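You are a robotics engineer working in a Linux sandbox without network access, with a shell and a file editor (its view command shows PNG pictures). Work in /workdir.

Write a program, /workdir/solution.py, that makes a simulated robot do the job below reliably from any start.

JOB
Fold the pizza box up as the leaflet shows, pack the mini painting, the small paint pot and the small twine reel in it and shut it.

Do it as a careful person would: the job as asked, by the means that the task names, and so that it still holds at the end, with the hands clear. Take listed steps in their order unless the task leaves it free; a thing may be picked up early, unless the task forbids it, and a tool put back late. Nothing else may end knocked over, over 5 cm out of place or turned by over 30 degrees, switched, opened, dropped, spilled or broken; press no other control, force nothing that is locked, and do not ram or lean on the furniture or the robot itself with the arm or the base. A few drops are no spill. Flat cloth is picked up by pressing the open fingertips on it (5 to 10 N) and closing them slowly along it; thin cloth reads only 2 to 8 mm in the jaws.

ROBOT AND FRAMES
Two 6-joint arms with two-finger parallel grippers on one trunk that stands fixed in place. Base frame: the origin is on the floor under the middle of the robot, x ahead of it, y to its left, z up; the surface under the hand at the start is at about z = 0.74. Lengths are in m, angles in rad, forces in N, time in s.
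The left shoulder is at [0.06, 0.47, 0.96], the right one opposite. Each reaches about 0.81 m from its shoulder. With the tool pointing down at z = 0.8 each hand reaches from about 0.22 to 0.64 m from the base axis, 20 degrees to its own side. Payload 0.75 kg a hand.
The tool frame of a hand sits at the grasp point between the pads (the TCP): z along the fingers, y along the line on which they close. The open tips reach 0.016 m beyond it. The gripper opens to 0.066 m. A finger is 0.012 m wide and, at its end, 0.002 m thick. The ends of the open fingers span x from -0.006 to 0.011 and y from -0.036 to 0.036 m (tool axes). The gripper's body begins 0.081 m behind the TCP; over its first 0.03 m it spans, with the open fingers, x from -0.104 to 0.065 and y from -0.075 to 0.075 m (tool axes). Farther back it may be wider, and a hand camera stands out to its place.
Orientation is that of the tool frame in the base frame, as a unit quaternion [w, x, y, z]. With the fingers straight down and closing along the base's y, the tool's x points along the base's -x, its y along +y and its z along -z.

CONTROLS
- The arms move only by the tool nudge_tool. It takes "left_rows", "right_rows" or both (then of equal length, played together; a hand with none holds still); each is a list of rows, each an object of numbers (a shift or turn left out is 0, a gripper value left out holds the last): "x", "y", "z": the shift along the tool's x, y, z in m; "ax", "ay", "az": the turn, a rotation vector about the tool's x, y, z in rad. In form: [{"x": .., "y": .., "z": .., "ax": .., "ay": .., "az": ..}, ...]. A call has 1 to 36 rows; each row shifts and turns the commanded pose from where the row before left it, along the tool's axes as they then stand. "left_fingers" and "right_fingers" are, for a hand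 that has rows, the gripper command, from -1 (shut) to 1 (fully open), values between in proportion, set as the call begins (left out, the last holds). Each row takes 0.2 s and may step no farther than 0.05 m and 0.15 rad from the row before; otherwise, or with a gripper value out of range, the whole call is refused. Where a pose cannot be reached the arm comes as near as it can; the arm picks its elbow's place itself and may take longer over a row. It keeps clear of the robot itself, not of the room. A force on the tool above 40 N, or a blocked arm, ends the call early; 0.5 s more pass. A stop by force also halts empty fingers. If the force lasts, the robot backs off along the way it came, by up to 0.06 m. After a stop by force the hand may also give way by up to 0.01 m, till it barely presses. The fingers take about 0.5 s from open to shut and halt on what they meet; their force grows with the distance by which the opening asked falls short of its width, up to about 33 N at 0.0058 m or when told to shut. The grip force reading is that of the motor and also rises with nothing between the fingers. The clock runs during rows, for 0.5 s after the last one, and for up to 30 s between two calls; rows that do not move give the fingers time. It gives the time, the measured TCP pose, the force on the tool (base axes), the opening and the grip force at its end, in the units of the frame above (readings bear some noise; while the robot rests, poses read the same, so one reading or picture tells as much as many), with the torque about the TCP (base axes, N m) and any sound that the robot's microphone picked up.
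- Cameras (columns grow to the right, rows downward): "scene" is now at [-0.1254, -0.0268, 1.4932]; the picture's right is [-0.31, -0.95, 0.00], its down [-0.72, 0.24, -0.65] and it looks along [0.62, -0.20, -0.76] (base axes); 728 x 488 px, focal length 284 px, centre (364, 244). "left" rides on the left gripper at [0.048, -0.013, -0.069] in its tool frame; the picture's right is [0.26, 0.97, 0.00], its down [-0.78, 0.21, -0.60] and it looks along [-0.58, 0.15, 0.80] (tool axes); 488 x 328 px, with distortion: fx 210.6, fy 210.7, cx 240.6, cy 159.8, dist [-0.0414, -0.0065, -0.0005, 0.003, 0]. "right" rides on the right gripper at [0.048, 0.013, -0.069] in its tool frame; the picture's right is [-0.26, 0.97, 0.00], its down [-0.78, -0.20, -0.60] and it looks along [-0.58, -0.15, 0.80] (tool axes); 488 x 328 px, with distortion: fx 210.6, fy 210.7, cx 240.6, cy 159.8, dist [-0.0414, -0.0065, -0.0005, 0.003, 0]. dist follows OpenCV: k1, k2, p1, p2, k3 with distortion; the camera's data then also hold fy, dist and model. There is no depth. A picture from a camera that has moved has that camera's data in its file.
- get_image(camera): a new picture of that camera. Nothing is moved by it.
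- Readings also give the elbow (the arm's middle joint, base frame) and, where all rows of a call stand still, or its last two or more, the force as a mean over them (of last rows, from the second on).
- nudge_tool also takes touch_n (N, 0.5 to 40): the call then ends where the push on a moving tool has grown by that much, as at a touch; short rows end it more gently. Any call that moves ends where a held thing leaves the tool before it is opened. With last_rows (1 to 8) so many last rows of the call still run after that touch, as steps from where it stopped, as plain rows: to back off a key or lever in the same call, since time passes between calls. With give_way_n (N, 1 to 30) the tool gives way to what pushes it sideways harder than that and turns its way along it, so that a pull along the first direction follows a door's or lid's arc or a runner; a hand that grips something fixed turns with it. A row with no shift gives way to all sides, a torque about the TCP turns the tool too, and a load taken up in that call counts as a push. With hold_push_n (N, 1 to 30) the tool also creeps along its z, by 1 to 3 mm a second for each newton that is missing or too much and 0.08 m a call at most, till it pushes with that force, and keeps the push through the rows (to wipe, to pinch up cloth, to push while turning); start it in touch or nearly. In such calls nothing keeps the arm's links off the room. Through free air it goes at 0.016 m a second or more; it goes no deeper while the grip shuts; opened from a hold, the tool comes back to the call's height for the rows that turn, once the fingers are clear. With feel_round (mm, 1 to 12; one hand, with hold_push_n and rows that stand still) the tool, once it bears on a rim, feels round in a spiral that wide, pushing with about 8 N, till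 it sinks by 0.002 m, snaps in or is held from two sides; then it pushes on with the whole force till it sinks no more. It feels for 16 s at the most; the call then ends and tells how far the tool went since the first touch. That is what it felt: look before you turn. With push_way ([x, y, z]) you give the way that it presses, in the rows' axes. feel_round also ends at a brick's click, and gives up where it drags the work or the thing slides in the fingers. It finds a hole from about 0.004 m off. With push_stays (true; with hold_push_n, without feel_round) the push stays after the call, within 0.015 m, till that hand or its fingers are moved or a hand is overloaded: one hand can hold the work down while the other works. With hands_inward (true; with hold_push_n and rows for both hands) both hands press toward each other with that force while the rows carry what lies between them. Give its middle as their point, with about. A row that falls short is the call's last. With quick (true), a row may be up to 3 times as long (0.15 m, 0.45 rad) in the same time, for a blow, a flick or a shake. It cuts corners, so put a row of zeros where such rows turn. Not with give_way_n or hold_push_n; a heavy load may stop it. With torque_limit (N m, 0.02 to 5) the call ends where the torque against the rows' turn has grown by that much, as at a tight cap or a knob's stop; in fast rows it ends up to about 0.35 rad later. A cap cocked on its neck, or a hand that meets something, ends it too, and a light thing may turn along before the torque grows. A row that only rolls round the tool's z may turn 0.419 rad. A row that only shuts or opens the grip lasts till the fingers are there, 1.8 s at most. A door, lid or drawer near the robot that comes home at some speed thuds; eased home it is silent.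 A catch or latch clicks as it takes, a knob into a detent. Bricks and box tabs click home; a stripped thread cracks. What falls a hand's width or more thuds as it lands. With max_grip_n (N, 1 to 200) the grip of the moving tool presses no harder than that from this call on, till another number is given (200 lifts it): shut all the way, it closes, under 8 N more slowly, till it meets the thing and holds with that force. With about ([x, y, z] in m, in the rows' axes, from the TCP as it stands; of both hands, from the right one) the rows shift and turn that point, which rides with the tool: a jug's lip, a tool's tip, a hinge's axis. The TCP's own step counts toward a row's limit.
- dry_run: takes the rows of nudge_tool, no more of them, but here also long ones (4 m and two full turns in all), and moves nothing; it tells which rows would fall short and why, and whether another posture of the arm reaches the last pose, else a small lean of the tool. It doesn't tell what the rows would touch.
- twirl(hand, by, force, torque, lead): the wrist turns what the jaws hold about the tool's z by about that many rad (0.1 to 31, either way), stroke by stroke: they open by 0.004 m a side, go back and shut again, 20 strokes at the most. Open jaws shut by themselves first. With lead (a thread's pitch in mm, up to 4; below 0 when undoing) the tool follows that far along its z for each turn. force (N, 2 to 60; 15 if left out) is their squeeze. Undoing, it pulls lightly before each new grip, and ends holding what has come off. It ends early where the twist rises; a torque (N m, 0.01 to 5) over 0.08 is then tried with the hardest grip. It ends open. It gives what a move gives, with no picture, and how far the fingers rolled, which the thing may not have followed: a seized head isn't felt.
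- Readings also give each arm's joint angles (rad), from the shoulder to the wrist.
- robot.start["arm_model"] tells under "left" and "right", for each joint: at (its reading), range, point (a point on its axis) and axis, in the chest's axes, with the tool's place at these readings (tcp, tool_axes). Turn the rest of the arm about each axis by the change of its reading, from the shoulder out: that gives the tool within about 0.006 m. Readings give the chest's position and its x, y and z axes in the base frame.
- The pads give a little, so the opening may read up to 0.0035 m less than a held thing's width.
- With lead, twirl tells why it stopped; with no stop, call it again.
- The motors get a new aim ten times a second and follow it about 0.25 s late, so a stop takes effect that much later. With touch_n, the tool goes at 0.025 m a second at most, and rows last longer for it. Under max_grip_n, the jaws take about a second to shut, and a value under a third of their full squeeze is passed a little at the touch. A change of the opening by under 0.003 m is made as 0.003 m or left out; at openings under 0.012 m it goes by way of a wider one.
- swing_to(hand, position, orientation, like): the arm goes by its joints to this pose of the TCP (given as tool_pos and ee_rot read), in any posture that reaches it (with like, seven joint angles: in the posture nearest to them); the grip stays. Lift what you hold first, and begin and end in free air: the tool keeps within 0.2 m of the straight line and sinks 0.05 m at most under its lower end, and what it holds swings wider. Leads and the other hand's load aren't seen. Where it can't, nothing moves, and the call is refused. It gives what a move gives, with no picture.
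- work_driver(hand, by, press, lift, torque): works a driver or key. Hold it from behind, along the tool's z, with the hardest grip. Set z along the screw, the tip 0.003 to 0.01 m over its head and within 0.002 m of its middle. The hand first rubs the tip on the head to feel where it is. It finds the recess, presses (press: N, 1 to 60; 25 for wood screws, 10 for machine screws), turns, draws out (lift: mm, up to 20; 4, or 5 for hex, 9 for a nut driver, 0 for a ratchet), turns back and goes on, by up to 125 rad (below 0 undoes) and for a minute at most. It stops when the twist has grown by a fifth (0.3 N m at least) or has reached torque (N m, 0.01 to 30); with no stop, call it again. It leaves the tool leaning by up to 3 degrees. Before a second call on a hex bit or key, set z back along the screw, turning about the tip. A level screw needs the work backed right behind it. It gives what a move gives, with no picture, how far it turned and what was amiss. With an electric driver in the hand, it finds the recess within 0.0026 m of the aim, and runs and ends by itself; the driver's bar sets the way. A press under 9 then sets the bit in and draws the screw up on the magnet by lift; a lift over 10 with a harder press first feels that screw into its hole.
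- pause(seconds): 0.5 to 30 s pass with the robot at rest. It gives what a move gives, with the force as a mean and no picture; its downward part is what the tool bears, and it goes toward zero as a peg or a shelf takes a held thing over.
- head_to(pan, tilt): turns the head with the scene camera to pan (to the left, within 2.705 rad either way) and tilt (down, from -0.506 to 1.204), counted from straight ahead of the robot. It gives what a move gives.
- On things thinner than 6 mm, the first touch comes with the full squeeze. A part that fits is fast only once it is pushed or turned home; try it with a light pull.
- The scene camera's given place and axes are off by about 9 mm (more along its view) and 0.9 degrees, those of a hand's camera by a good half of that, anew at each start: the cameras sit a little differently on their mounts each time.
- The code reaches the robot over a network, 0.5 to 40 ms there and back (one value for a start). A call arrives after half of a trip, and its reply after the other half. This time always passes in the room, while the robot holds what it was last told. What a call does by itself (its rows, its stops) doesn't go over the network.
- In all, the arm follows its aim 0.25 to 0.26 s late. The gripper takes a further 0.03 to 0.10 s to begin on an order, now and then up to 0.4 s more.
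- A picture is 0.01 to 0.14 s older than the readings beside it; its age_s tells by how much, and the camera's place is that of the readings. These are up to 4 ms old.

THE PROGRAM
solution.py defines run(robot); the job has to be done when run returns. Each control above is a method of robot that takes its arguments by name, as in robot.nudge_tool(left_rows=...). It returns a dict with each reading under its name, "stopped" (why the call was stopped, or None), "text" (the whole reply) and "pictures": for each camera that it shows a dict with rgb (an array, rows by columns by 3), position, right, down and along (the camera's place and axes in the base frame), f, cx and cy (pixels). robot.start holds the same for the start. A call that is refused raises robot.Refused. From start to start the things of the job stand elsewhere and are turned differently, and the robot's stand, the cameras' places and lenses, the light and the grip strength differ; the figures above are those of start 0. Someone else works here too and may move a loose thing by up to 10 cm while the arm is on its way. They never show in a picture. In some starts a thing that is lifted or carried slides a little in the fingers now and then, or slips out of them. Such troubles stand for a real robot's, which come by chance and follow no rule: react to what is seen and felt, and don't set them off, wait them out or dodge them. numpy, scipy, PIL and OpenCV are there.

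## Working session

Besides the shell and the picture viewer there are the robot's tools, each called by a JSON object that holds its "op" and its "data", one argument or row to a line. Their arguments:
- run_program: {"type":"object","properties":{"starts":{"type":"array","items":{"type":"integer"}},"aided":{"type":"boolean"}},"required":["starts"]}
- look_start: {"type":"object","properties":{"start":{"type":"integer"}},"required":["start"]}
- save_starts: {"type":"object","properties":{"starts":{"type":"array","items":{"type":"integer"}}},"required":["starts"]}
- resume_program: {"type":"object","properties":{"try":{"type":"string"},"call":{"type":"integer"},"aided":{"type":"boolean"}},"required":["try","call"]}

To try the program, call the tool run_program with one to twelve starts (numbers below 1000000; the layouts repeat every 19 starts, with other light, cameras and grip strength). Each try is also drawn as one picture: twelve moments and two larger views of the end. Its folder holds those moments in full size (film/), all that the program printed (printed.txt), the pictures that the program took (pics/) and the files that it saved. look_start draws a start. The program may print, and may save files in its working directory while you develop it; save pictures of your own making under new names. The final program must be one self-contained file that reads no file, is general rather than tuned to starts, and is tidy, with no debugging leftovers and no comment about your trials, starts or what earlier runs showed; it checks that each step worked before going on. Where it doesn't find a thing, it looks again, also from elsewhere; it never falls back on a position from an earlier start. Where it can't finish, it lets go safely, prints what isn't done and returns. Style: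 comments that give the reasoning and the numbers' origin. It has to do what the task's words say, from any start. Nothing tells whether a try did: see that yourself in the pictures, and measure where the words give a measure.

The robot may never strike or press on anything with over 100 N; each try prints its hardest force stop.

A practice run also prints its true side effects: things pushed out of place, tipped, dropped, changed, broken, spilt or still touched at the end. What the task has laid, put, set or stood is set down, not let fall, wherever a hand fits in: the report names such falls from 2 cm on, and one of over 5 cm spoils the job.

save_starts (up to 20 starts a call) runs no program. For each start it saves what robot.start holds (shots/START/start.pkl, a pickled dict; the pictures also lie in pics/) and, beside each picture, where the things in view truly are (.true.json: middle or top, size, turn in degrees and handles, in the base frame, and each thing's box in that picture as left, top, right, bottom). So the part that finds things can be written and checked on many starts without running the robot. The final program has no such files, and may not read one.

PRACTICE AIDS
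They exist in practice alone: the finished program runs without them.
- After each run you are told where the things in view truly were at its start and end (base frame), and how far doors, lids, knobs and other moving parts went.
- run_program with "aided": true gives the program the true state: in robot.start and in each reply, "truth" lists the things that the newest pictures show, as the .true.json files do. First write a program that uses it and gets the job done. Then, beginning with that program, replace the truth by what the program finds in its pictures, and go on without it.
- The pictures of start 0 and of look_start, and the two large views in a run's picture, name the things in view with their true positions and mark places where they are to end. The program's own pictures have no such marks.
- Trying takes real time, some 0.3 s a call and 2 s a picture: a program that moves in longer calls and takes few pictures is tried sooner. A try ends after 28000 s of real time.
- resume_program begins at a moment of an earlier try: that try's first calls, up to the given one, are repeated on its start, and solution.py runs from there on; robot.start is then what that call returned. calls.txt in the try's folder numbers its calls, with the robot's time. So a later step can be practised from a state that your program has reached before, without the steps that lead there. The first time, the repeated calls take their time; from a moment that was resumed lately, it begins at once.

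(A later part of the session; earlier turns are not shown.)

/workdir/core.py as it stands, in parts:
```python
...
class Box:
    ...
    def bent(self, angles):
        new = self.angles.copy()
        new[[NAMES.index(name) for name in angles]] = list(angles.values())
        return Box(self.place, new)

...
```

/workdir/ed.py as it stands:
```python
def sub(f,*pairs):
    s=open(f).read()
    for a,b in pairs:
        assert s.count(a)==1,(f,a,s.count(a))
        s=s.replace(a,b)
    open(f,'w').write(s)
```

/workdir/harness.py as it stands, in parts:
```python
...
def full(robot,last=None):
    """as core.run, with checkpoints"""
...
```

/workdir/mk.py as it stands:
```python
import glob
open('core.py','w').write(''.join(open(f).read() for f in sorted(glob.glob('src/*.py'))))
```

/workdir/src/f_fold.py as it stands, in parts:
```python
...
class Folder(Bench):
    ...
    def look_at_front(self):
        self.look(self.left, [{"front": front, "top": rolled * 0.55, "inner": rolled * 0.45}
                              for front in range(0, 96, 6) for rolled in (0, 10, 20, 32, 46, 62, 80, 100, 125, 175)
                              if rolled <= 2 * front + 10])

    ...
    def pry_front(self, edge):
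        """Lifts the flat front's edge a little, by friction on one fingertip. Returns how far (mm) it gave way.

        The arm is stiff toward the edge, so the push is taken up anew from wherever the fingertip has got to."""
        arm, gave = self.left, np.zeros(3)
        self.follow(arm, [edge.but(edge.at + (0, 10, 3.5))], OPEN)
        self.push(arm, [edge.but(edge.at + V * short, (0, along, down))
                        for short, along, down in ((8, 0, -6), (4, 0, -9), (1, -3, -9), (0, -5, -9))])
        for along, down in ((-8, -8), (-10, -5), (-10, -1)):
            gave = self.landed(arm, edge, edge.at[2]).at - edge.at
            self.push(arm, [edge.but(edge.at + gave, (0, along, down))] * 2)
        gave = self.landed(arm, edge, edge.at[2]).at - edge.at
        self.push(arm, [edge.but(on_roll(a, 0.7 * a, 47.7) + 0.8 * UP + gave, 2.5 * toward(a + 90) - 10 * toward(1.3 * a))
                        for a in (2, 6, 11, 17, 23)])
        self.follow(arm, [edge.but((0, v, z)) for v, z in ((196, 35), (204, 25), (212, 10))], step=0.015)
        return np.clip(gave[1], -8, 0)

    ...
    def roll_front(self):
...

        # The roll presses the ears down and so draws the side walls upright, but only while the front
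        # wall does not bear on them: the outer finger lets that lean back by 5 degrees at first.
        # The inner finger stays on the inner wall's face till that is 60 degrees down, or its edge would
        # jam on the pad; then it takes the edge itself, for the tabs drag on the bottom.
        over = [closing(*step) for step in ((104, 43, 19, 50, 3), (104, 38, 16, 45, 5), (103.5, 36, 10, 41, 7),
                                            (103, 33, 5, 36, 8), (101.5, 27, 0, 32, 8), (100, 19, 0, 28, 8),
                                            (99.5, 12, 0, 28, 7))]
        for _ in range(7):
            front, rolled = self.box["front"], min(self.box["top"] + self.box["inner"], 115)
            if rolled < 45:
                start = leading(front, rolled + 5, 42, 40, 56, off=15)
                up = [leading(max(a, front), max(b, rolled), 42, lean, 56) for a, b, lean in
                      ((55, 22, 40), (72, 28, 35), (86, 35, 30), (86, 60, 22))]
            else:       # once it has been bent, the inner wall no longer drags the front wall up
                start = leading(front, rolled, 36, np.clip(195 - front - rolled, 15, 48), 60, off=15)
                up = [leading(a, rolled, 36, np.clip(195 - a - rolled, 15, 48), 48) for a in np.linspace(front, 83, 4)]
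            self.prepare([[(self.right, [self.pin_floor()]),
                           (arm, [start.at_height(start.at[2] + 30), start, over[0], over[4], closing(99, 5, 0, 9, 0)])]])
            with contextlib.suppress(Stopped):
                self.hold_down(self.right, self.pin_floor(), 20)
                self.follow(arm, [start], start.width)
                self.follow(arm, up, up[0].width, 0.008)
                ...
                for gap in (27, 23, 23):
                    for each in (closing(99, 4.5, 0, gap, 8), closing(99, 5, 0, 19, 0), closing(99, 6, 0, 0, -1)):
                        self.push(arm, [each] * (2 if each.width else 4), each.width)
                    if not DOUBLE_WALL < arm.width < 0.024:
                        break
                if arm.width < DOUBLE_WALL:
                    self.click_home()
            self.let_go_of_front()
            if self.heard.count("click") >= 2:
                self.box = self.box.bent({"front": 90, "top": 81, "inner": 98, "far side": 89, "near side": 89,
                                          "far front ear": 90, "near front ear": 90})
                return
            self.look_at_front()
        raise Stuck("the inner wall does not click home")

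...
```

```bash
cd /workdir; cut -c1-200 runs/110_start11/log.txt
```

```text
from 101_start11/ck_e4
[361] shift r clamp [91.6  0.  28. ] from [ 462. -180.   -4.] to [ 336. -220.   -4.]
[365] look r  | at [ 462. -180.   -4.] err [-0.5 -0.2  0.5] play 2 share 0.97 0.4s
[372] look -  | at [ 337. -220.   -4.] err [ 0.1 -1.2  0.3] play 0 share 0.98 0.3s
[375] look r nFE=94(+4) | at [ 337. -220.   -4.] err [ 0.1 -1.3  0.2] play 0 share 0.89 0.3s
[379] look l  | at [ 337. -220.   -4.] err [ 0.1 -1.2  0.3] play 1 share 0.97 0.3s
[380] prepared raise_front: 0 rooms [12.8] box 34.4 2.4s
  [384] pry_front:1641 l [ -3. 209.   4.] [ -7. 145.  20.] miss [-3.  1. -0.] w66 F [-0.  1.  3.] g0 |  box [-5. -0. -0.] z0
  [386] pry_front:1642 l [ -3. 202.   1.] [ -6. 138.  17.] miss [-3.  4. -0.] w66 F [-4. 10.  5.] g0 |  box [-5. -0. -0.] z0
  [388] pry_front:1646 l [ -2. 198.   1.] [ -6. 134.  18.] miss [-0. -4.  0.] w66 F [ 6.  2. 11.] g0 |  box [-5. -0. -0.] z0
  [390] pry_front:1646 l [ -2. 197.   1.] [ -6. 133.  18.] miss [-0. -0.  0.] w66 F [-7. 25.  8.] g0 |  box [-5. -0. -0.] z0
  [392] pry_front:1646 l [ -1. 197.   1.] [ -5. 133.  18.] miss [ 1. -0.  1.] w66 F [-1. 20.  3.] g0 |  box [-4. -1. -0.] z0
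  [394] pry_front:1648 l [ -1. 177.  47.] [ -5. 114.  64.] miss [-1. -4. -6.] w66 F [ 2.  5. -2.] g0 | F=6.5 T=23.4 I=15.9 box [-4. -1. -0.] z0
  [396] pry_front:1650 l [ -1. 212.   9.] [ -4. 149.  25.] miss [-1.  0. -1.] w66 F [-1.  0.  2.] g0 | F=0.1 T=4.8 I=0.6 box [-4. -1. -0.] z0
[404] look l nFE=94(+5) F=37 T=7 I=8(+4) | at [ 340. -221.   -4.] err [ 0.8 -0.5  0.3] play 0 share 0.97 1.3s
CHECKPOINT rf call 404 t=585 real 33 cpu 5
[405] end fS=87 nS=78 fFE=91 nFE=90 fBE=92 nBE=92 F=39 T=8 I=4 [ 333. -221.   -4.]
```

```bash
cd /workdir; python3 - <<'E'
from ed import sub
sub('src/f_fold.py',("for a in (2, 6, 11, 17, 23)])","for a in (2, 6, 11, 17, 23, 28)])"),
("""        for _ in range(7):
            front, rolled = self.box["front"], min(self.box["top"] + self.box["inner"], 115)
""","""        for _ in range(7):
            if self.heard.count("click") >= 2:
                self.box = self.box.bent({"front": 90, "top": 81, "inner": 98, "far side": 89, "near side": 89,
                                          "far front ear": 90, "near front ear": 90})
                return
            front, rolled = self.box["front"], min(self.box["top"] + self.box["inner"], 115)
"""),
("""            if self.heard.count("click") >= 2:
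                self.box = self.box.bent({"front": 90, "top": 81, "inner": 98, "far side": 89, "near side": 89,
                                          "far front ear": 90, "near front ear": 90})
                return
            self.look_at_front()
""","""            if self.heard.count("click") < 2:
                self.look_at_front()
"""))
E
python3 mk.py
cat > solution.py <<'E'
import sys; sys.path.insert(0,'/workdir')
from harness import *
def run(robot): full(robot)
E
```

```text
(no output)
```

{"op": "run_program", "data": {
  "starts": [2,3,4,7,8,10,12,13,14,15,17,18],
  "aided": true
}}

```text
start 2: the program ran to its end; ended at 2152 s after 1320 calls; force stops 0; side effects: none; picture: runs/111_start2/film.png
truly, at the start (base frame, m): pizza box middle [0.33, -0.053, 0.741], turned 157.0 degrees; mini painting middle [0.394, 0.238, 0.752], turned 107.0 degrees; pizza box inside top [0.33, -0.054, 0.743], turned 157.0 degrees; small paint pot middle [0.48, 0.264, 0.754], turned 107.0 degrees; small twine reel middle [0.555, 0.286, 0.754], turned 107.0 degrees; yellow t-shirt middle [0.515, 0.505, 0.762], its own corners (two of the hem, then the upper outer ends) [[0.565, 0.529, 0.743], [0.511, 0.5, 0.742], [0.482, 0.567, 0.741], [0.559, 0.39, 0.741]], the middle of its top edge [0.469, 0.47, 0.742], 22% lying open; kit tray middle [0.471, 0.261, 0.745], turned 107.0 degrees; pizza box right side middle [0.223, -0.008, 0.741], turned to 0.0 degrees (shut 90.0, open 0.0); pizza box front wall middle [0.376, 0.059, 0.741], turned to -0.0 degrees (shut 90.0, open 0.0); pizza box right front ear middle [0.27, 0.105, 0.741], turned to -0.0 degrees (shut 90.0, open 0.0); pizza box back wall middle [0.284, -0.164, 0.741], turned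 to -0.0 degrees (shut 90.0, open 0.0); pizza box right back ear middle [0.178, -0.12, 0.741], turned to 0.0 degrees (shut 90.0, open 0.0); pizza box wall top middle [0.387, 0.084, 0.741], turned to -0.0 degrees (shut 90.0, open 0.0); pizza box left side middle [0.437, -0.097, 0.741], turned to 0.0 degrees (shut 90.0, open 0.0); pizza box inner wall middle [0.397, 0.109, 0.741], turned to 0.0 degrees (shut 90.0, open 0.0); pizza box left front ear middle [0.484, 0.016, 0.741], turned to -0.0 degrees (shut 90.0, open 0.0)
truly, at the end (base frame, m): pizza box middle [0.336, -0.045, 0.741], turned 173.0 degrees; mini painting middle [0.394, 0.238, 0.752], turned 107.0 degrees; pizza box inside top [0.335, -0.047, 0.743], turned 173.0 degrees; small paint pot middle [0.48, 0.264, 0.754], turned 107.0 degrees; small twine reel middle [0.555, 0.286, 0.754], turned 107.0 degrees; pizza box lid flap middle [0.302, -0.305, 0.916], turned to 59.5 degrees (shut 90.0, open 0.0); yellow t-shirt middle [0.515, 0.505, 0.762], its own corners (two of the hem, then the upper outer ends) [[0.565, 0.529, 0.743], [0.511, 0.5, 0.742], [0.482, 0.567, 0.741], [0.559, 0.39, 0.741]], the middle of its top edge [0.469, 0.47, 0.742], 22% lying open; pizza box lid middle [0.31, -0.245, 0.833], turned to 8.9 degrees (shut 90.0, open 0.0); pizza box left lid wing middle [0.397, -0.245, 0.849], turned to 91.5 degrees (shut 90.0, open 0.0); pizza box right lid wing middle [0.224, -0.223, 0.849], turned to 88.0 degrees (shut 90.0, open 0.0); kit tray middle [0.471, 0.261, 0.745], turned 107.0 degrees
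truly, parts that move: pizza box right side turns from 90 (shut) to 0 (open) degrees: 0 at the start, 0 to 148.6 on the way, 88.9 at the end; pizza box front wall turns from 90 (shut) to 0 (open) degrees: -0 at the start, -1.5 to 91 on the way, 89.5 at the end; pizza box right front ear turns from 90 (shut) to 0 (open) degrees: -0 at the start, -32.9 to 167.1 on the way, 89.6 at the end; pizza box back wall turns from 90 (shut) to 0 (open) degrees: -0 at the start, -0.6 to 90.6 on the way, 35.4 at the end; pizza box right back ear turns from 90 (shut) to 0 (open) degrees: 0 at the start, -32.9 to 172 on the way, 93.4 at the end; pizza box wall top turns from 90 (shut) to 0 (open) degrees: -0 at the start, -0.2 to 96.4 on the way, 81.4 at the end; pizza box left side turns from 90 (shut) to 0 (open) degrees: 0 at the start, 0 to 151.8 on the way, 89.4 at the end; pizza box inner wall turns from 90 (shut) to 0 (open) degrees: 0 at the start, 0 to 110.5 on the way, 97.7 at the end
UNDONE ['pack', 'lid']
[1320] end fS=89 nS=89 fFE=90 nFE=90 fBE=93 nBE=93 F=90 T=81 I=98 B=35 L=9 fW=92 nW=88 P=60 [336. -45.  -7.]

start 3: the program ran to its end; ended at 1285 s after 861 calls; force stops 1, the hardest at 40 N; side effects: none; picture: runs/111_start3/film.png
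truly, at the start (base frame, m): pizza box middle [0.418, -0.153, 0.741], turned -171.0 degrees; mini painting middle [0.332, 0.159, 0.752], turned 97.0 degrees; pizza box inside top [0.418, -0.154, 0.743], turned -171.0 degrees; small paint pot middle [0.421, 0.169, 0.754], turned 97.0 degrees; small twine reel middle [0.499, 0.178, 0.754], turned 97.0 degrees; pizza box right front ear middle [0.285, -0.05, 0.741], turned to -0.0 degrees (shut 90.0, open 0.0); pizza box right side middle [0.304, -0.171, 0.741], turned to 0.0 degrees (shut 90.0, open 0.0); pizza box front wall middle [0.399, -0.033, 0.741], turned to -0.0 degrees (shut 90.0, open 0.0); pizza box wall top middle [0.395, -0.006, 0.741], turned to -0.0 degrees (shut 90.0, open 0.0); pizza box inner wall middle [0.391, 0.02, 0.741], turned to 0.0 degrees (shut 90.0, open 0.0); pizza box left front ear middle [0.513, -0.014, 0.741], turned to -0.0 degrees (shut 90.0, open 0.0); pizza box left side middle [0.532, -0.135, 0.741], turned to 0.0 degrees (shut 90.0, open 0.0); pizza box right back ear middle [0.322, -0.289, 0.741], turned to 0.0 degrees (shut 90.0, open 0.0); pizza box back wall middle [0.437, -0.272, 0.741], turned to -0.0 degrees (shut 90.0, open 0.0); pizza box left back ear middle [0.551, -0.254, 0.741], turned to 0.0 degrees (shut 90.0, open 0.0); kit tray middle [0.411, 0.168, 0.745], turned 97.0 degrees
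truly, at the end (base frame, m): pizza box middle [0.348, -0.154, 0.741], turned 177.0 degrees; mini painting middle [0.314, -0.179, 0.751], turned 178.0 degrees; pizza box inside top [0.348, -0.156, 0.743], turned 177.0 degrees; small paint pot middle [0.382, -0.178, 0.753], turned 49.0 degrees; small twine reel middle [0.357, -0.111, 0.753], turned 80.0 degrees; yellow t-shirt middle [0.565, 0.405, 0.762], its own corners (two of the hem, then the upper outer ends) [[0.616, 0.428, 0.743], [0.561, 0.399, 0.742], [0.533, 0.467, 0.741], [0.609, 0.29, 0.741]], the middle of its top edge [0.52, 0.37, 0.742], 22% lying open; pizza box back wall middle [0.343, -0.251, 0.766], turned to 88.2 degrees (shut 90.0, open 0.0); pizza box right back ear middle [0.279, -0.244, 0.766], turned to 90.5 degrees (shut 90.0, open 0.0); pizza box left back ear middle [0.408, -0.25, 0.766], turned to 90.7 degrees (shut 90.0, open 0.0)
truly, parts that move: pizza box right front ear turns from 90 (shut) to 0 (open) degrees: -0 at the start, -22 to 166.2 on the way, 89.6 at the end; pizza box right side turns from 90 (shut) to 0 (open) degrees: 0 at the start, 0 to 144.5 on the way, 89.5 at the end; pizza box front wall turns from 90 (shut) to 0 (open) degrees: -0 at the start, -0 to 92.6 on the way, 89.5 at the end; pizza box wall top turns from 90 (shut) to 0 (open) degrees: -0 at the start, -0.2 to 96.1 on the way, 80.3 at the end; pizza box inner wall turns from 90 (shut) to 0 (open) degrees: 0 at the start, 0 to 108.6 on the way, 98.7 at the end; pizza box left front ear turns from 90 (shut) to 0 (open) degrees: -0 at the start, -27.4 to 164.9 on the way, 89.6 at the end; pizza box left side turns from 90 (shut) to 0 (open) degrees: 0 at the start, 0 to 147.9 on the way, 89.6 at the end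; pizza box right back ear turns from 90 (shut) to 0 (open) degrees: 0 at the start, -22 to 172 on the way, 90.5 at the end
UNDONE []
[861] end fS=89 nS=89 fFE=90 nFE=90 fBE=91 nBE=90 F=90 T=80 I=99 B=88 L=8 fW=90 nW=89 P=61 [ 348. -154.   -3.]

start 4: the program ran to its end; ended at 1265 s after 851 calls; force stops 5, the hardest at 44 N; side effects: none; picture: runs/111_start4/film.png
truly, at the start (base frame, m): pizza box middle [0.349, -0.105, 0.741], turned -168.0 degrees; mini painting middle [0.441, 0.211, 0.752], turned -85.0 degrees; pizza box inside top [0.349, -0.107, 0.743], turned -168.0 degrees; small paint pot middle [0.351, 0.203, 0.754], turned -85.0 degrees; small twine reel middle [0.273, 0.196, 0.754], turned -85.0 degrees; pizza box front wall middle [0.325, 0.013, 0.741], turned to -0.0 degrees (shut 90.0, open 0.0); pizza box right front ear middle [0.211, -0.009, 0.741], turned to -0.0 degrees (shut 90.0, open 0.0); pizza box right side middle [0.236, -0.129, 0.741], turned to 0.0 degrees (shut 90.0, open 0.0); pizza box wall top middle [0.319, 0.04, 0.741], turned to -0.0 degrees (shut 90.0, open 0.0); pizza box inner wall middle [0.314, 0.066, 0.741], turned to 0.0 degrees (shut 90.0, open 0.0); kit tray middle [0.361, 0.204, 0.745], turned -85.0 degrees; pizza box left front ear middle [0.437, 0.038, 0.741], turned to -0.0 degrees (shut 90.0, open 0.0); pizza box left side middle [0.462, -0.082, 0.741], turned to 0.0 degrees (shut 90.0, open 0.0); pizza box back wall middle [0.373, -0.223, 0.741], turned to -0.0 degrees (shut 90.0, open 0.0); pizza box right back ear middle [0.26, -0.246, 0.741], turned to 0.0 degrees (shut 90.0, open 0.0); pizza box left back ear middle [0.486, -0.199, 0.741], turned to 0.0 degrees (shut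 90.0, open 0.0)
truly, at the end (base frame, m): pizza box middle [0.371, -0.114, 0.741], turned 174.0 degrees; mini painting middle [0.335, -0.14, 0.751], turned 174.0 degrees; pizza box inside top [0.371, -0.115, 0.743], turned 174.0 degrees; small paint pot middle [0.405, -0.144, 0.753], turned 30.0 degrees; small twine reel middle [0.384, -0.07, 0.753], turned 59.0 degrees; yellow t-shirt middle [0.515, 0.455, 0.762], its own corners (two of the hem, then the upper outer ends) [[0.566, 0.478, 0.743], [0.511, 0.449, 0.742], [0.483, 0.517, 0.741], [0.559, 0.34, 0.741]], the middle of its top edge [0.47, 0.42, 0.742], 22% lying open; kit tray middle [0.361, 0.204, 0.745], turned -85.0 degrees; pizza box back wall middle [0.36, -0.211, 0.766], turned to 87.5 degrees (shut 90.0, open 0.0); pizza box right back ear middle [0.297, -0.199, 0.766], turned to 89.7 degrees (shut 90.0, open 0.0)
truly, parts that move: pizza box front wall turns from 90 (shut) to 0 (open) degrees: -0 at the start, -0.6 to 91.1 on the way, 89.5 at the end; pizza box right front ear turns from 90 (shut) to 0 (open) degrees: -0 at the start, -14.8 to 167.6 on the way, 89.6 at the end; pizza box right side turns from 90 (shut) to 0 (open) degrees: 0 at the start, 0 to 142.6 on the way, 89.6 at the end; pizza box wall top turns from 90 (shut) to 0 (open) degrees: -0 at the start, -0.2 to 92.7 on the way, 79.5 at the end; pizza box inner wall turns from 90 (shut) to 0 (open) degrees: 0 at the start, 0 to 110 on the way, 99.5 at the end; pizza box left front ear turns from 90 (shut) to 0 (open) degrees: -0 at the start, -46.3 to 166.2 on the way, 89.6 at the end; pizza box left side turns from 90 (shut) to 0 (open) degrees: 0 at the start, 0 to 153.1 on the way, 89.6 at the end; pizza box back wall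 turns from 90 (shut) to 0 (open) degrees: -0 at the start, -0.6 to 90.6 on the way, 87.5 at the end
UNDONE []
[851] end fS=89 nS=89 fFE=90 nFE=90 fBE=90 nBE=90 F=90 T=79 I=100 B=88 L=9 fW=89 nW=89 P=59 [ 371. -114.   -6.]

start 7: the program ran to its end; ended at 1374 s after 918 calls; force stops 4, the hardest at 40 N; side effects: none; picture: runs/111_start7/film.png
truly, at the start (base frame, m): pizza box middle [0.327, -0.166, 0.741], turned 173.0 degrees; mini painting middle [0.442, 0.168, 0.752], turned -75.0 degrees; pizza box inside top [0.327, -0.167, 0.743], turned 173.0 degrees; small paint pot middle [0.355, 0.145, 0.754], turned -75.0 degrees; small twine reel middle [0.28, 0.125, 0.754], turned -75.0 degrees; pizza box front wall middle [0.342, -0.046, 0.741], turned to -0.0 degrees (shut 90.0, open 0.0); pizza box wall top middle [0.346, -0.019, 0.741], turned to -0.0 degrees (shut 90.0, open 0.0); pizza box inner wall middle [0.349, 0.008, 0.741], turned to 0.0 degrees (shut 90.0, open 0.0); pizza box left front ear middle [0.457, -0.059, 0.741], turned to -0.0 degrees (shut 90.0, open 0.0); pizza box right front ear middle [0.228, -0.03, 0.741], turned to -0.0 degrees (shut 90.0, open 0.0); pizza box left side middle [0.442, -0.18, 0.741], turned to 0.0 degrees (shut 90.0, open 0.0); pizza box right side middle [0.212, -0.151, 0.741], turned to 0.0 degrees (shut 90.0, open 0.0); kit tray middle [0.365, 0.148, 0.745], turned -75.0 degrees; pizza box back wall middle [0.312, -0.285, 0.741], turned to -0.0 degrees (shut 90.0, open 0.0); pizza box left back ear middle [0.427, -0.299, 0.741], turned to 0.0 degrees (shut 90.0, open 0.0); pizza box right back ear middle [0.197, -0.27, 0.741], turned to 0.0 degrees (shut 90.0, open 0.0)
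truly, at the end (base frame, m): pizza box middle [0.336, -0.155, 0.741], turned 174.0 degrees; mini painting middle [0.3, -0.183, 0.751], turned 174.0 degrees; pizza box inside top [0.336, -0.157, 0.743], turned 174.0 degrees; small paint pot middle [0.37, -0.184, 0.753], turned 25.0 degrees; small twine reel middle [0.348, -0.107, 0.753], turned -36.0 degrees; yellow t-shirt middle [0.515, 0.405, 0.762], its own corners (two of the hem, then the upper outer ends) [[0.566, 0.428, 0.743], [0.511, 0.399, 0.742], [0.483, 0.467, 0.741], [0.559, 0.29, 0.741]], the middle of its top edge [0.47, 0.37, 0.742], 22% lying open; pizza box back wall middle [0.325, -0.252, 0.766], turned to 87.5 degrees (shut 90.0, open 0.0); pizza box right back ear middle [0.261, -0.241, 0.766], turned to 89.6 degrees (shut 90.0, open 0.0); pizza box left back ear middle [0.39, -0.256, 0.766], turned to 89.5 degrees (shut 90.0, open 0.0)
truly, parts that move: pizza box front wall turns from 90 (shut) to 0 (open) degrees: -0 at the start, -0.1 to 92.9 on the way, 89.5 at the end; pizza box wall top turns from 90 (shut) to 0 (open) degrees: -0 at the start, -0.2 to 95.6 on the way, 80.8 at the end; pizza box inner wall turns from 90 (shut) to 0 (open) degrees: 0 at the start, -1.1 to 110.1 on the way, 98.4 at the end; pizza box left front ear turns from 90 (shut) to 0 (open) degrees: -0 at the start, -28.7 to 166.1 on the way, 89.6 at the end; pizza box right front ear turns from 90 (shut) to 0 (open) degrees: -0 at the start, -11.4 to 166.4 on the way, 89.6 at the end; pizza box left side turns from 90 (shut) to 0 (open) degrees: 0 at the start, 0 to 148.6 on the way, 89.6 at the end; pizza box right side turns from 90 (shut) to 0 (open) degrees: 0 at the start, 0 to 141 on the way, 89.6 at the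 end; pizza box back wall turns from 90 (shut) to 0 (open) degrees: -0 at the start, -0.3 to 90.6 on the way, 87.5 at the end
UNDONE []
[918] end fS=89 nS=89 fFE=90 nFE=90 fBE=90 nBE=90 F=90 T=80 I=99 B=88 L=9 fW=91 nW=88 P=48 [ 336. -155.   -6.]

start 8: the program ran to its end; ended at 1246 s after 853 calls; force stops 5, the hardest at 43 N; side effects: none; picture: runs/111_start8/film.png
truly, at the start (base frame, m): pizza box middle [0.309, -0.058, 0.741], turned 165.0 degrees; mini painting middle [0.554, 0.287, 0.752], turned -93.0 degrees; pizza box inside top [0.309, -0.06, 0.743], turned 165.0 degrees; small paint pot middle [0.464, 0.293, 0.754], turned -93.0 degrees; small twine reel middle [0.386, 0.297, 0.754], turned -93.0 degrees; pizza box right side middle [0.197, -0.029, 0.741], turned to 0.0 degrees (shut 90.0, open 0.0); pizza box front wall middle [0.339, 0.059, 0.741], turned to -0.0 degrees (shut 90.0, open 0.0); pizza box wall top middle [0.346, 0.086, 0.741], turned to -0.0 degrees (shut 90.0, open 0.0); pizza box right front ear middle [0.228, 0.09, 0.741], turned to -0.0 degrees (shut 90.0, open 0.0); pizza box left side middle [0.421, -0.087, 0.741], turned to 0.0 degrees (shut 90.0, open 0.0); pizza box back wall middle [0.279, -0.175, 0.741], turned to -0.0 degrees (shut 90.0, open 0.0); pizza box inner wall middle [0.353, 0.112, 0.741], turned to 0.0 degrees (shut 90.0, open 0.0); pizza box right back ear middle [0.167, -0.145, 0.741], turned to 0.0 degrees (shut 90.0, open 0.0); pizza box left front ear middle [0.451, 0.032, 0.741], turned to -0.0 degrees (shut 90.0, open 0.0); pizza box left back ear middle [0.391, -0.203, 0.741], turned to 0.0 degrees (shut 90.0, open 0.0); kit tray middle [0.474, 0.292, 0.745], turned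 -93.0 degrees
truly, at the end (base frame, m): pizza box middle [0.336, -0.044, 0.741], turned 170.0 degrees; mini painting middle [0.301, -0.069, 0.751], turned 171.0 degrees; pizza box inside top [0.336, -0.045, 0.743], turned 170.0 degrees; small paint pot middle [0.371, -0.077, 0.753], turned 18.0 degrees; small twine reel middle [0.352, -0.004, 0.753], turned 18.0 degrees; yellow t-shirt middle [0.515, 0.505, 0.762], its own corners (two of the hem, then the upper outer ends) [[0.566, 0.528, 0.743], [0.511, 0.499, 0.742], [0.483, 0.567, 0.741], [0.559, 0.39, 0.741]], the middle of its top edge [0.47, 0.47, 0.742], 22% lying open; kit tray middle [0.474, 0.292, 0.745], turned -93.0 degrees
truly, parts that move: pizza box right side turns from 90 (shut) to 0 (open) degrees: 0 at the start, 0 to 146.9 on the way, 89.6 at the end; pizza box front wall turns from 90 (shut) to 0 (open) degrees: -0 at the start, -0.1 to 93.4 on the way, 89.5 at the end; pizza box wall top turns from 90 (shut) to 0 (open) degrees: -0 at the start, -0.2 to 90 on the way, 79.4 at the end; pizza box right front ear turns from 90 (shut) to 0 (open) degrees: -0 at the start, -27.9 to 167.1 on the way, 89.6 at the end; pizza box left side turns from 90 (shut) to 0 (open) degrees: 0 at the start, 0 to 150 on the way, 89.6 at the end; pizza box back wall turns from 90 (shut) to 0 (open) degrees: -0 at the start, -0.4 to 90.6 on the way, 87.5 at the end; pizza box inner wall turns from 90 (shut) to 0 (open) degrees: 0 at the start, -0.9 to 109.8 on the way, 99.6 at the end; pizza box right back ear turns from 90 (shut) to 0 (open) degrees: 0 at the start, -27.9 to 172 on the way, 89.8 at the end
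UNDONE []
[853] end fS=89 nS=89 fFE=90 nFE=90 fBE=95 nBE=92 F=90 T=79 I=100 B=34 L=8 fW=89 nW=87 P=59 [336. -44. -10.]

start 10: the program ran to its end; ended at 1278 s after 842 calls; force stops 2, the hardest at 40 N; side effects: none; picture: runs/111_start10/film.png
truly, at the start (base frame, m): pizza box middle [0.386, -0.138, 0.741], turned 179.0 degrees; mini painting middle [0.401, 0.235, 0.752], turned 72.0 degrees; pizza box inside top [0.386, -0.139, 0.743], turned 179.0 degrees; small paint pot middle [0.487, 0.207, 0.754], turned 72.0 degrees; small twine reel middle [0.561, 0.183, 0.754], turned 72.0 degrees; pizza box right side middle [0.27, -0.135, 0.741], turned to 0.0 degrees (shut 90.0, open 0.0); pizza box front wall middle [0.388, -0.017, 0.741], turned to -0.0 degrees (shut 90.0, open 0.0); pizza box right front ear middle [0.272, -0.013, 0.741], turned to -0.0 degrees (shut 90.0, open 0.0); kit tray middle [0.477, 0.21, 0.745], turned 72.0 degrees; pizza box wall top middle [0.388, 0.01, 0.741], turned to -0.0 degrees (shut 90.0, open 0.0); pizza box inner wall middle [0.389, 0.037, 0.741], turned to 0.0 degrees (shut 90.0, open 0.0); pizza box left side middle [0.501, -0.14, 0.741], turned to 0.0 degrees (shut 90.0, open 0.0); pizza box back wall middle [0.383, -0.258, 0.741], turned to -0.0 degrees (shut 90.0, open 0.0); pizza box right back ear middle [0.268, -0.256, 0.741], turned to 0.0 degrees (shut 90.0, open 0.0); pizza box left front ear middle [0.503, -0.017, 0.741], turned to -0.0 degrees (shut 90.0, open 0.0); pizza box left back ear middle [0.499, -0.26, 0.741], turned to 0.0 degrees (shut 90.0, open 0.0)
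truly, at the end (base frame, m): pizza box middle [0.328, -0.085, 0.741], turned 179.0 degrees; mini painting middle [0.298, -0.121, 0.751], turned 1.0 degrees; pizza box inside top [0.328, -0.086, 0.743], turned 179.0 degrees; small paint pot middle [0.367, -0.11, 0.753], turned 27.0 degrees; small twine reel middle [0.334, -0.04, 0.753], turned 28.0 degrees; yellow t-shirt middle [0.565, 0.455, 0.762], its own corners (two of the hem, then the upper outer ends) [[0.616, 0.478, 0.743], [0.561, 0.449, 0.742], [0.533, 0.517, 0.741], [0.609, 0.34, 0.741]], the middle of its top edge [0.52, 0.42, 0.742], 22% lying open
truly, parts that move: pizza box right side turns from 90 (shut) to 0 (open) degrees: 0 at the start, 0 to 143.9 on the way, 89.5 at the end; pizza box front wall turns from 90 (shut) to 0 (open) degrees: -0 at the start, -0.1 to 91.2 on the way, 89.5 at the end; pizza box right front ear turns from 90 (shut) to 0 (open) degrees: -0 at the start, -19.3 to 167.8 on the way, 89.6 at the end; pizza box wall top turns from 90 (shut) to 0 (open) degrees: -0 at the start, -0.2 to 97.1 on the way, 79.7 at the end; pizza box inner wall turns from 90 (shut) to 0 (open) degrees: 0 at the start, 0 to 110.6 on the way, 99.3 at the end; pizza box left side turns from 90 (shut) to 0 (open) degrees: 0 at the start, 0 to 148.6 on the way, 89.5 at the end; pizza box back wall turns from 90 (shut) to 0 (open) degrees: -0 at the start, -0.3 to 90.6 on the way, 88.8 at the end; pizza box right back ear turns from 90 (shut) to 0 (open) degrees: 0 at the start, -19.2 to 172 on the way, 91.3 at the end
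UNDONE []
[842] end fS=89 nS=89 fFE=90 nFE=90 fBE=94 nBE=92 F=90 T=79 I=100 B=33 L=8 fW=90 nW=90 P=58 [328. -85.  -1.]

start 12: the program ran to its end; ended at 1441 s after 972 calls; force stops 7, the hardest at 48 N; side effects: none; picture: runs/111_start12/film.png
truly, at the start (base frame, m): pizza box middle [0.368, -0.109, 0.741], turned 165.0 degrees; mini painting middle [0.455, 0.193, 0.752], turned -92.0 degrees; pizza box inside top [0.367, -0.11, 0.743], turned 165.0 degrees; small paint pot middle [0.365, 0.197, 0.754], turned -92.0 degrees; small twine reel middle [0.288, 0.199, 0.754], turned -92.0 degrees; pizza box right side middle [0.256, -0.079, 0.741], turned to 0.0 degrees (shut 90.0, open 0.0); pizza box right front ear middle [0.287, 0.039, 0.741], turned to -0.0 degrees (shut 90.0, open 0.0); pizza box front wall middle [0.399, 0.008, 0.741], turned to -0.0 degrees (shut 90.0, open 0.0); pizza box right back ear middle [0.226, -0.196, 0.741], turned to 0.0 degrees (shut 90.0, open 0.0); pizza box wall top middle [0.406, 0.034, 0.741], turned to -0.0 degrees (shut 90.0, open 0.0); pizza box inner wall middle [0.412, 0.06, 0.741], turned to 0.0 degrees (shut 90.0, open 0.0); pizza box back wall middle [0.337, -0.226, 0.741], turned to -0.0 degrees (shut 90.0, open 0.0); pizza box left side middle [0.48, -0.138, 0.741], turned to 0.0 degrees (shut 90.0, open 0.0); pizza box left front ear middle [0.511, -0.02, 0.741], turned to -0.0 degrees (shut 90.0, open 0.0); pizza box left back ear middle [0.449, -0.255, 0.741], turned to 0.0 degrees (shut 90.0, open 0.0); kit tray middle [0.375, 0.196, 0.745], turned -92.0 degrees
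truly, at the end (base frame, m): pizza box middle [0.362, -0.126, 0.741], turned 173.0 degrees; mini painting middle [0.325, -0.155, 0.751], turned -6.0 degrees; pizza box inside top [0.362, -0.127, 0.743], turned 173.0 degrees; small paint pot middle [0.397, -0.155, 0.753], turned -155.0 degrees; small twine reel middle [0.374, -0.077, 0.753], turned 96.0 degrees; yellow t-shirt middle [0.515, 0.455, 0.762], its own corners (two of the hem, then the upper outer ends) [[0.566, 0.478, 0.743], [0.511, 0.449, 0.742], [0.483, 0.517, 0.741], [0.559, 0.34, 0.741]], the middle of its top edge [0.47, 0.42, 0.742], 22% lying open; kit tray middle [0.375, 0.196, 0.745], turned -92.0 degrees; pizza box back wall middle [0.35, -0.222, 0.766], turned to 87.9 degrees (shut 90.0, open 0.0); pizza box right back ear middle [0.286, -0.21, 0.766], turned to 89.4 degrees (shut 90.0, open 0.0); pizza box left back ear middle [0.414, -0.226, 0.766], turned to 90.2 degrees (shut 90.0, open 0.0)
truly, parts that move: pizza box right side turns from 90 (shut) to 0 (open) degrees: 0 at the start, 0 to 160.6 on the way, 89.5 at the end; pizza box right front ear turns from 90 (shut) to 0 (open) degrees: -0 at the start, -74.7 to 163.5 on the way, 89.6 at the end; pizza box front wall turns from 90 (shut) to 0 (open) degrees: -0 at the start, -1.6 to 90.6 on the way, 89.5 at the end; pizza box right back ear turns from 90 (shut) to 0 (open) degrees: 0 at the start, -74.7 to 172 on the way, 89.4 at the end; pizza box wall top turns from 90 (shut) to 0 (open) degrees: -0 at the start, -0.2 to 97.5 on the way, 82.1 at the end; pizza box inner wall turns from 90 (shut) to 0 (open) degrees: 0 at the start, -0.1 to 109.3 on the way, 97 at the end; pizza box back wall turns from 90 (shut) to 0 (open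) degrees: -0 at the start, -0.3 to 90.6 on the way, 87.9 at the end; pizza box left side turns from 90 (shut) to 0 (open) degrees: 0 at the start, 0 to 147.8 on the way, 89.6 at the end
UNDONE []
[972] end fS=89 nS=90 fFE=90 nFE=90 fBE=90 nBE=89 F=90 T=82 I=97 B=88 L=8 fW=88 nW=90 P=48 [ 362. -126.   -7.]

start 13: the program ran to its end; ended at 1384 s after 941 calls; force stops 4, the hardest at 40 N; side effects: none; picture: runs/111_start13/film.png
truly, at the start (base frame, m): pizza box middle [0.385, -0.135, 0.741], turned 176.0 degrees; mini painting middle [0.361, 0.185, 0.752], turned 99.0 degrees; pizza box inside top [0.385, -0.137, 0.743], turned 176.0 degrees; small paint pot middle [0.45, 0.2, 0.754], turned 99.0 degrees; small twine reel middle [0.527, 0.213, 0.754], turned 99.0 degrees; pizza box right side middle [0.27, -0.127, 0.741], turned to 0.0 degrees (shut 90.0, open 0.0); pizza box front wall middle [0.393, -0.014, 0.741], turned to -0.0 degrees (shut 90.0, open 0.0); pizza box right front ear middle [0.278, -0.005, 0.741], turned to -0.0 degrees (shut 90.0, open 0.0); pizza box right back ear middle [0.262, -0.247, 0.741], turned to 0.0 degrees (shut 90.0, open 0.0); pizza box back wall middle [0.377, -0.255, 0.741], turned to -0.0 degrees (shut 90.0, open 0.0); kit tray middle [0.44, 0.198, 0.745], turned 99.0 degrees; pizza box wall top middle [0.395, 0.013, 0.741], turned to -0.0 degrees (shut 90.0, open 0.0); pizza box left side middle [0.501, -0.143, 0.741], turned to 0.0 degrees (shut 90.0, open 0.0); pizza box inner wall middle [0.397, 0.04, 0.741], turned to 0.0 degrees (shut 90.0, open 0.0); pizza box left front ear middle [0.509, -0.02, 0.741], turned to -0.0 degrees (shut 90.0, open 0.0); pizza box left back ear middle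 [0.493, -0.262, 0.741], turned to 0.0 degrees (shut 90.0, open 0.0)
truly, at the end (base frame, m): pizza box middle [0.337, -0.138, 0.741], turned 174.0 degrees; mini painting middle [0.301, -0.17, 0.751], turned 174.0 degrees; pizza box inside top [0.337, -0.139, 0.743], turned 174.0 degrees; small paint pot middle [0.372, -0.164, 0.753], turned 51.0 degrees; small twine reel middle [0.347, -0.094, 0.753], turned 5.0 degrees; yellow t-shirt middle [0.515, 0.455, 0.762], its own corners (two of the hem, then the upper outer ends) [[0.566, 0.478, 0.743], [0.511, 0.449, 0.742], [0.483, 0.517, 0.741], [0.559, 0.34, 0.741]], the middle of its top edge [0.47, 0.42, 0.742], 22% lying open; pizza box back wall middle [0.326, -0.235, 0.766], turned to 87.7 degrees (shut 90.0, open 0.0); pizza box right back ear middle [0.263, -0.223, 0.766], turned to 89.7 degrees (shut 90.0, open 0.0); pizza box left back ear middle [0.391, -0.237, 0.766], turned to 90.0 degrees (shut 90.0, open 0.0); kit tray middle [0.44, 0.198, 0.745], turned 99.0 degrees
truly, parts that move: pizza box right side turns from 90 (shut) to 0 (open) degrees: 0 at the start, 0 to 144.2 on the way, 89.6 at the end; pizza box front wall turns from 90 (shut) to 0 (open) degrees: -0 at the start, -0.2 to 92.2 on the way, 89.5 at the end; pizza box right front ear turns from 90 (shut) to 0 (open) degrees: -0 at the start, -19.8 to 165.8 on the way, 89.6 at the end; pizza box right back ear turns from 90 (shut) to 0 (open) degrees: 0 at the start, -19.7 to 172 on the way, 89.7 at the end; pizza box back wall turns from 90 (shut) to 0 (open) degrees: -0 at the start, -0.3 to 90.6 on the way, 87.7 at the end; pizza box wall top turns from 90 (shut) to 0 (open) degrees: -0 at the start, -0.2 to 92.3 on the way, 80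 at the end; pizza box left side turns from 90 (shut) to 0 (open) degrees: 0 at the start, 0 to 147.9 on the way, 89.6 at the end; pizza box inner wall turns from 90 (shut) to 0 (open) degrees: 0 at the start, -1.1 to 110.2 on the way, 99 at the end
UNDONE []
[941] end fS=89 nS=90 fFE=90 nFE=90 fBE=90 nBE=90 F=90 T=80 I=99 B=88 L=8 fW=90 nW=88 P=57 [ 337. -138.   -6.]

start 14: the program ran to its end; ended at 1377 s after 931 calls; force stops 2, the hardest at 40 N; side effects: none; picture: runs/111_start14/film.png
truly, at the start (base frame, m): pizza box middle [0.323, -0.203, 0.741], turned -179.0 degrees; mini painting middle [0.564, 0.121, 0.752], turned -72.0 degrees; pizza box inside top [0.323, -0.205, 0.743], turned -179.0 degrees; small paint pot middle [0.478, 0.093, 0.754], turned -72.0 degrees; small twine reel middle [0.404, 0.069, 0.754], turned -72.0 degrees; pizza box inner wall middle [0.32, -0.028, 0.741], turned to 0.0 degrees (shut 90.0, open 0.0); pizza box wall top middle [0.32, -0.055, 0.741], turned to -0.0 degrees (shut 90.0, open 0.0); pizza box left side middle [0.439, -0.201, 0.741], turned to 0.0 degrees (shut 90.0, open 0.0); kit tray middle [0.488, 0.096, 0.745], turned -72.0 degrees; pizza box front wall middle [0.321, -0.082, 0.741], turned to -0.0 degrees (shut 90.0, open 0.0); pizza box left front ear middle [0.436, -0.078, 0.741], turned to -0.0 degrees (shut 90.0, open 0.0); pizza box back wall middle [0.326, -0.324, 0.741], turned to -0.0 degrees (shut 90.0, open 0.0); pizza box left back ear middle [0.441, -0.321, 0.741], turned to 0.0 degrees (shut 90.0, open 0.0); pizza box right side middle [0.208, -0.205, 0.741], turned to 0.0 degrees (shut 90.0, open 0.0); pizza box right front ear middle [0.205, -0.083, 0.741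], turned to -0.0 degrees (shut 90.0, open 0.0); box leaflet middle [0.635, -0.231, 0.873], turned -93.0 degrees
truly, at the end (base frame, m): pizza box middle [0.306, -0.081, 0.741], turned 170.0 degrees; mini painting middle [0.27, -0.107, 0.751], turned 171.0 degrees; pizza box inside top [0.306, -0.082, 0.743], turned 170.0 degrees; small paint pot middle [0.337, -0.113, 0.753], turned -3.0 degrees; small twine reel middle [0.323, -0.035, 0.753], turned -94.0 degrees; yellow t-shirt middle [0.515, 0.355, 0.762], its own corners (two of the hem, then the upper outer ends) [[0.566, 0.378, 0.743], [0.511, 0.349, 0.742], [0.483, 0.417, 0.741], [0.559, 0.24, 0.741]], the middle of its top edge [0.47, 0.32, 0.742], 22% lying open
truly, parts that move: pizza box inner wall turns from 90 (shut) to 0 (open) degrees: 0 at the start, -1.7 to 110 on the way, 100.4 at the end; pizza box wall top turns from 90 (shut) to 0 (open) degrees: -0 at the start, -0.2 to 91.8 on the way, 78.6 at the end; pizza box left side turns from 90 (shut) to 0 (open) degrees: 0 at the start, 0 to 151.2 on the way, 89.6 at the end; pizza box front wall turns from 90 (shut) to 0 (open) degrees: -0 at the start, -0.4 to 91.3 on the way, 89.5 at the end; pizza box left front ear turns from 90 (shut) to 0 (open) degrees: -0 at the start, -39 to 167.9 on the way, 89.6 at the end; pizza box back wall turns from 90 (shut) to 0 (open) degrees: -0 at the start, -0.3 to 90.6 on the way, 88.3 at the end; pizza box left back ear turns from 90 (shut) to 0 (open) degrees: 0 at the start, -39.5 to 172 on the way, 90.7 at the end; pizza box right side turns from 90 (shut) to 0 (open) degrees: 0 at the start, 0 to 146.5 on the way, 89.6 at the end
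UNDONE []
[931] end fS=89 nS=89 fFE=90 nFE=90 fBE=91 nBE=90 F=90 T=79 I=100 B=33 L=8 fW=91 nW=94 P=59 [306. -81. -10.]

start 15: the program ran to its end; ended at 1834 s after 1316 calls; force stops 3, the hardest at 40 N; side effects: none; picture: runs/111_start15/film.png
truly, at the start (base frame, m): pizza box middle [0.299, -0.081, 0.741], turned -169.0 degrees; mini painting middle [0.3, 0.265, 0.752], turned 92.0 degrees; pizza box inside top [0.299, -0.083, 0.743], turned -169.0 degrees; small paint pot middle [0.39, 0.268, 0.754], turned 92.0 degrees; small twine reel middle [0.468, 0.27, 0.754], turned 92.0 degrees; kit tray middle [0.38, 0.267, 0.745], turned 92.0 degrees; pizza box front wall middle [0.276, 0.037, 0.741], turned to -0.0 degrees (shut 90.0, open 0.0); pizza box right side middle [0.185, -0.103, 0.741], turned to 0.0 degrees (shut 90.0, open 0.0); pizza box wall top middle [0.271, 0.064, 0.741], turned to -0.0 degrees (shut 90.0, open 0.0); yellow t-shirt middle [0.465, 0.505, 0.762], its own corners (two of the hem, then the upper outer ends) [[0.515, 0.529, 0.743], [0.461, 0.499, 0.742], [0.432, 0.567, 0.741], [0.509, 0.39, 0.741]], the middle of its top edge [0.419, 0.47, 0.742], 22% lying open; pizza box left side middle [0.412, -0.059, 0.741], turned to 0.0 degrees (shut 90.0, open 0.0); pizza box right front ear middle [0.162, 0.017, 0.741], turned to -0.0 degrees (shut 90.0, open 0.0); pizza box inner wall middle [0.265, 0.091, 0.741], turned to 0.0 degrees (shut 90.0, open 0.0); pizza box back wall middle [0.321, -0.2, 0.741], turned to -0.0 degrees (shut 90.0, open 0.0); pizza box left front ear middle [0.389, 0.061, 0.741], turned to -0.0 degrees (shut 90.0, open 0.0); pizza box right back ear middle [0.208, -0.221, 0.741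], turned to 0.0 degrees (shut 90.0, open 0.0)
truly, at the end (base frame, m): pizza box middle [0.332, -0.061, 0.741], turned 180.0 degrees; mini painting middle [0.3, -0.092, 0.751], turned 180.0 degrees; pizza box inside top [0.332, -0.063, 0.743], turned 180.0 degrees; small paint pot middle [0.369, -0.091, 0.753], turned 16.0 degrees; small twine reel middle [0.339, -0.026, 0.753], turned -14.0 degrees; yellow t-shirt middle [0.465, 0.505, 0.762], its own corners (two of the hem, then the upper outer ends) [[0.515, 0.529, 0.743], [0.461, 0.499, 0.742], [0.432, 0.567, 0.741], [0.509, 0.39, 0.741]], the middle of its top edge [0.419, 0.47, 0.742], 22% lying open; kit tray middle [0.38, 0.267, 0.745], turned 92.0 degrees
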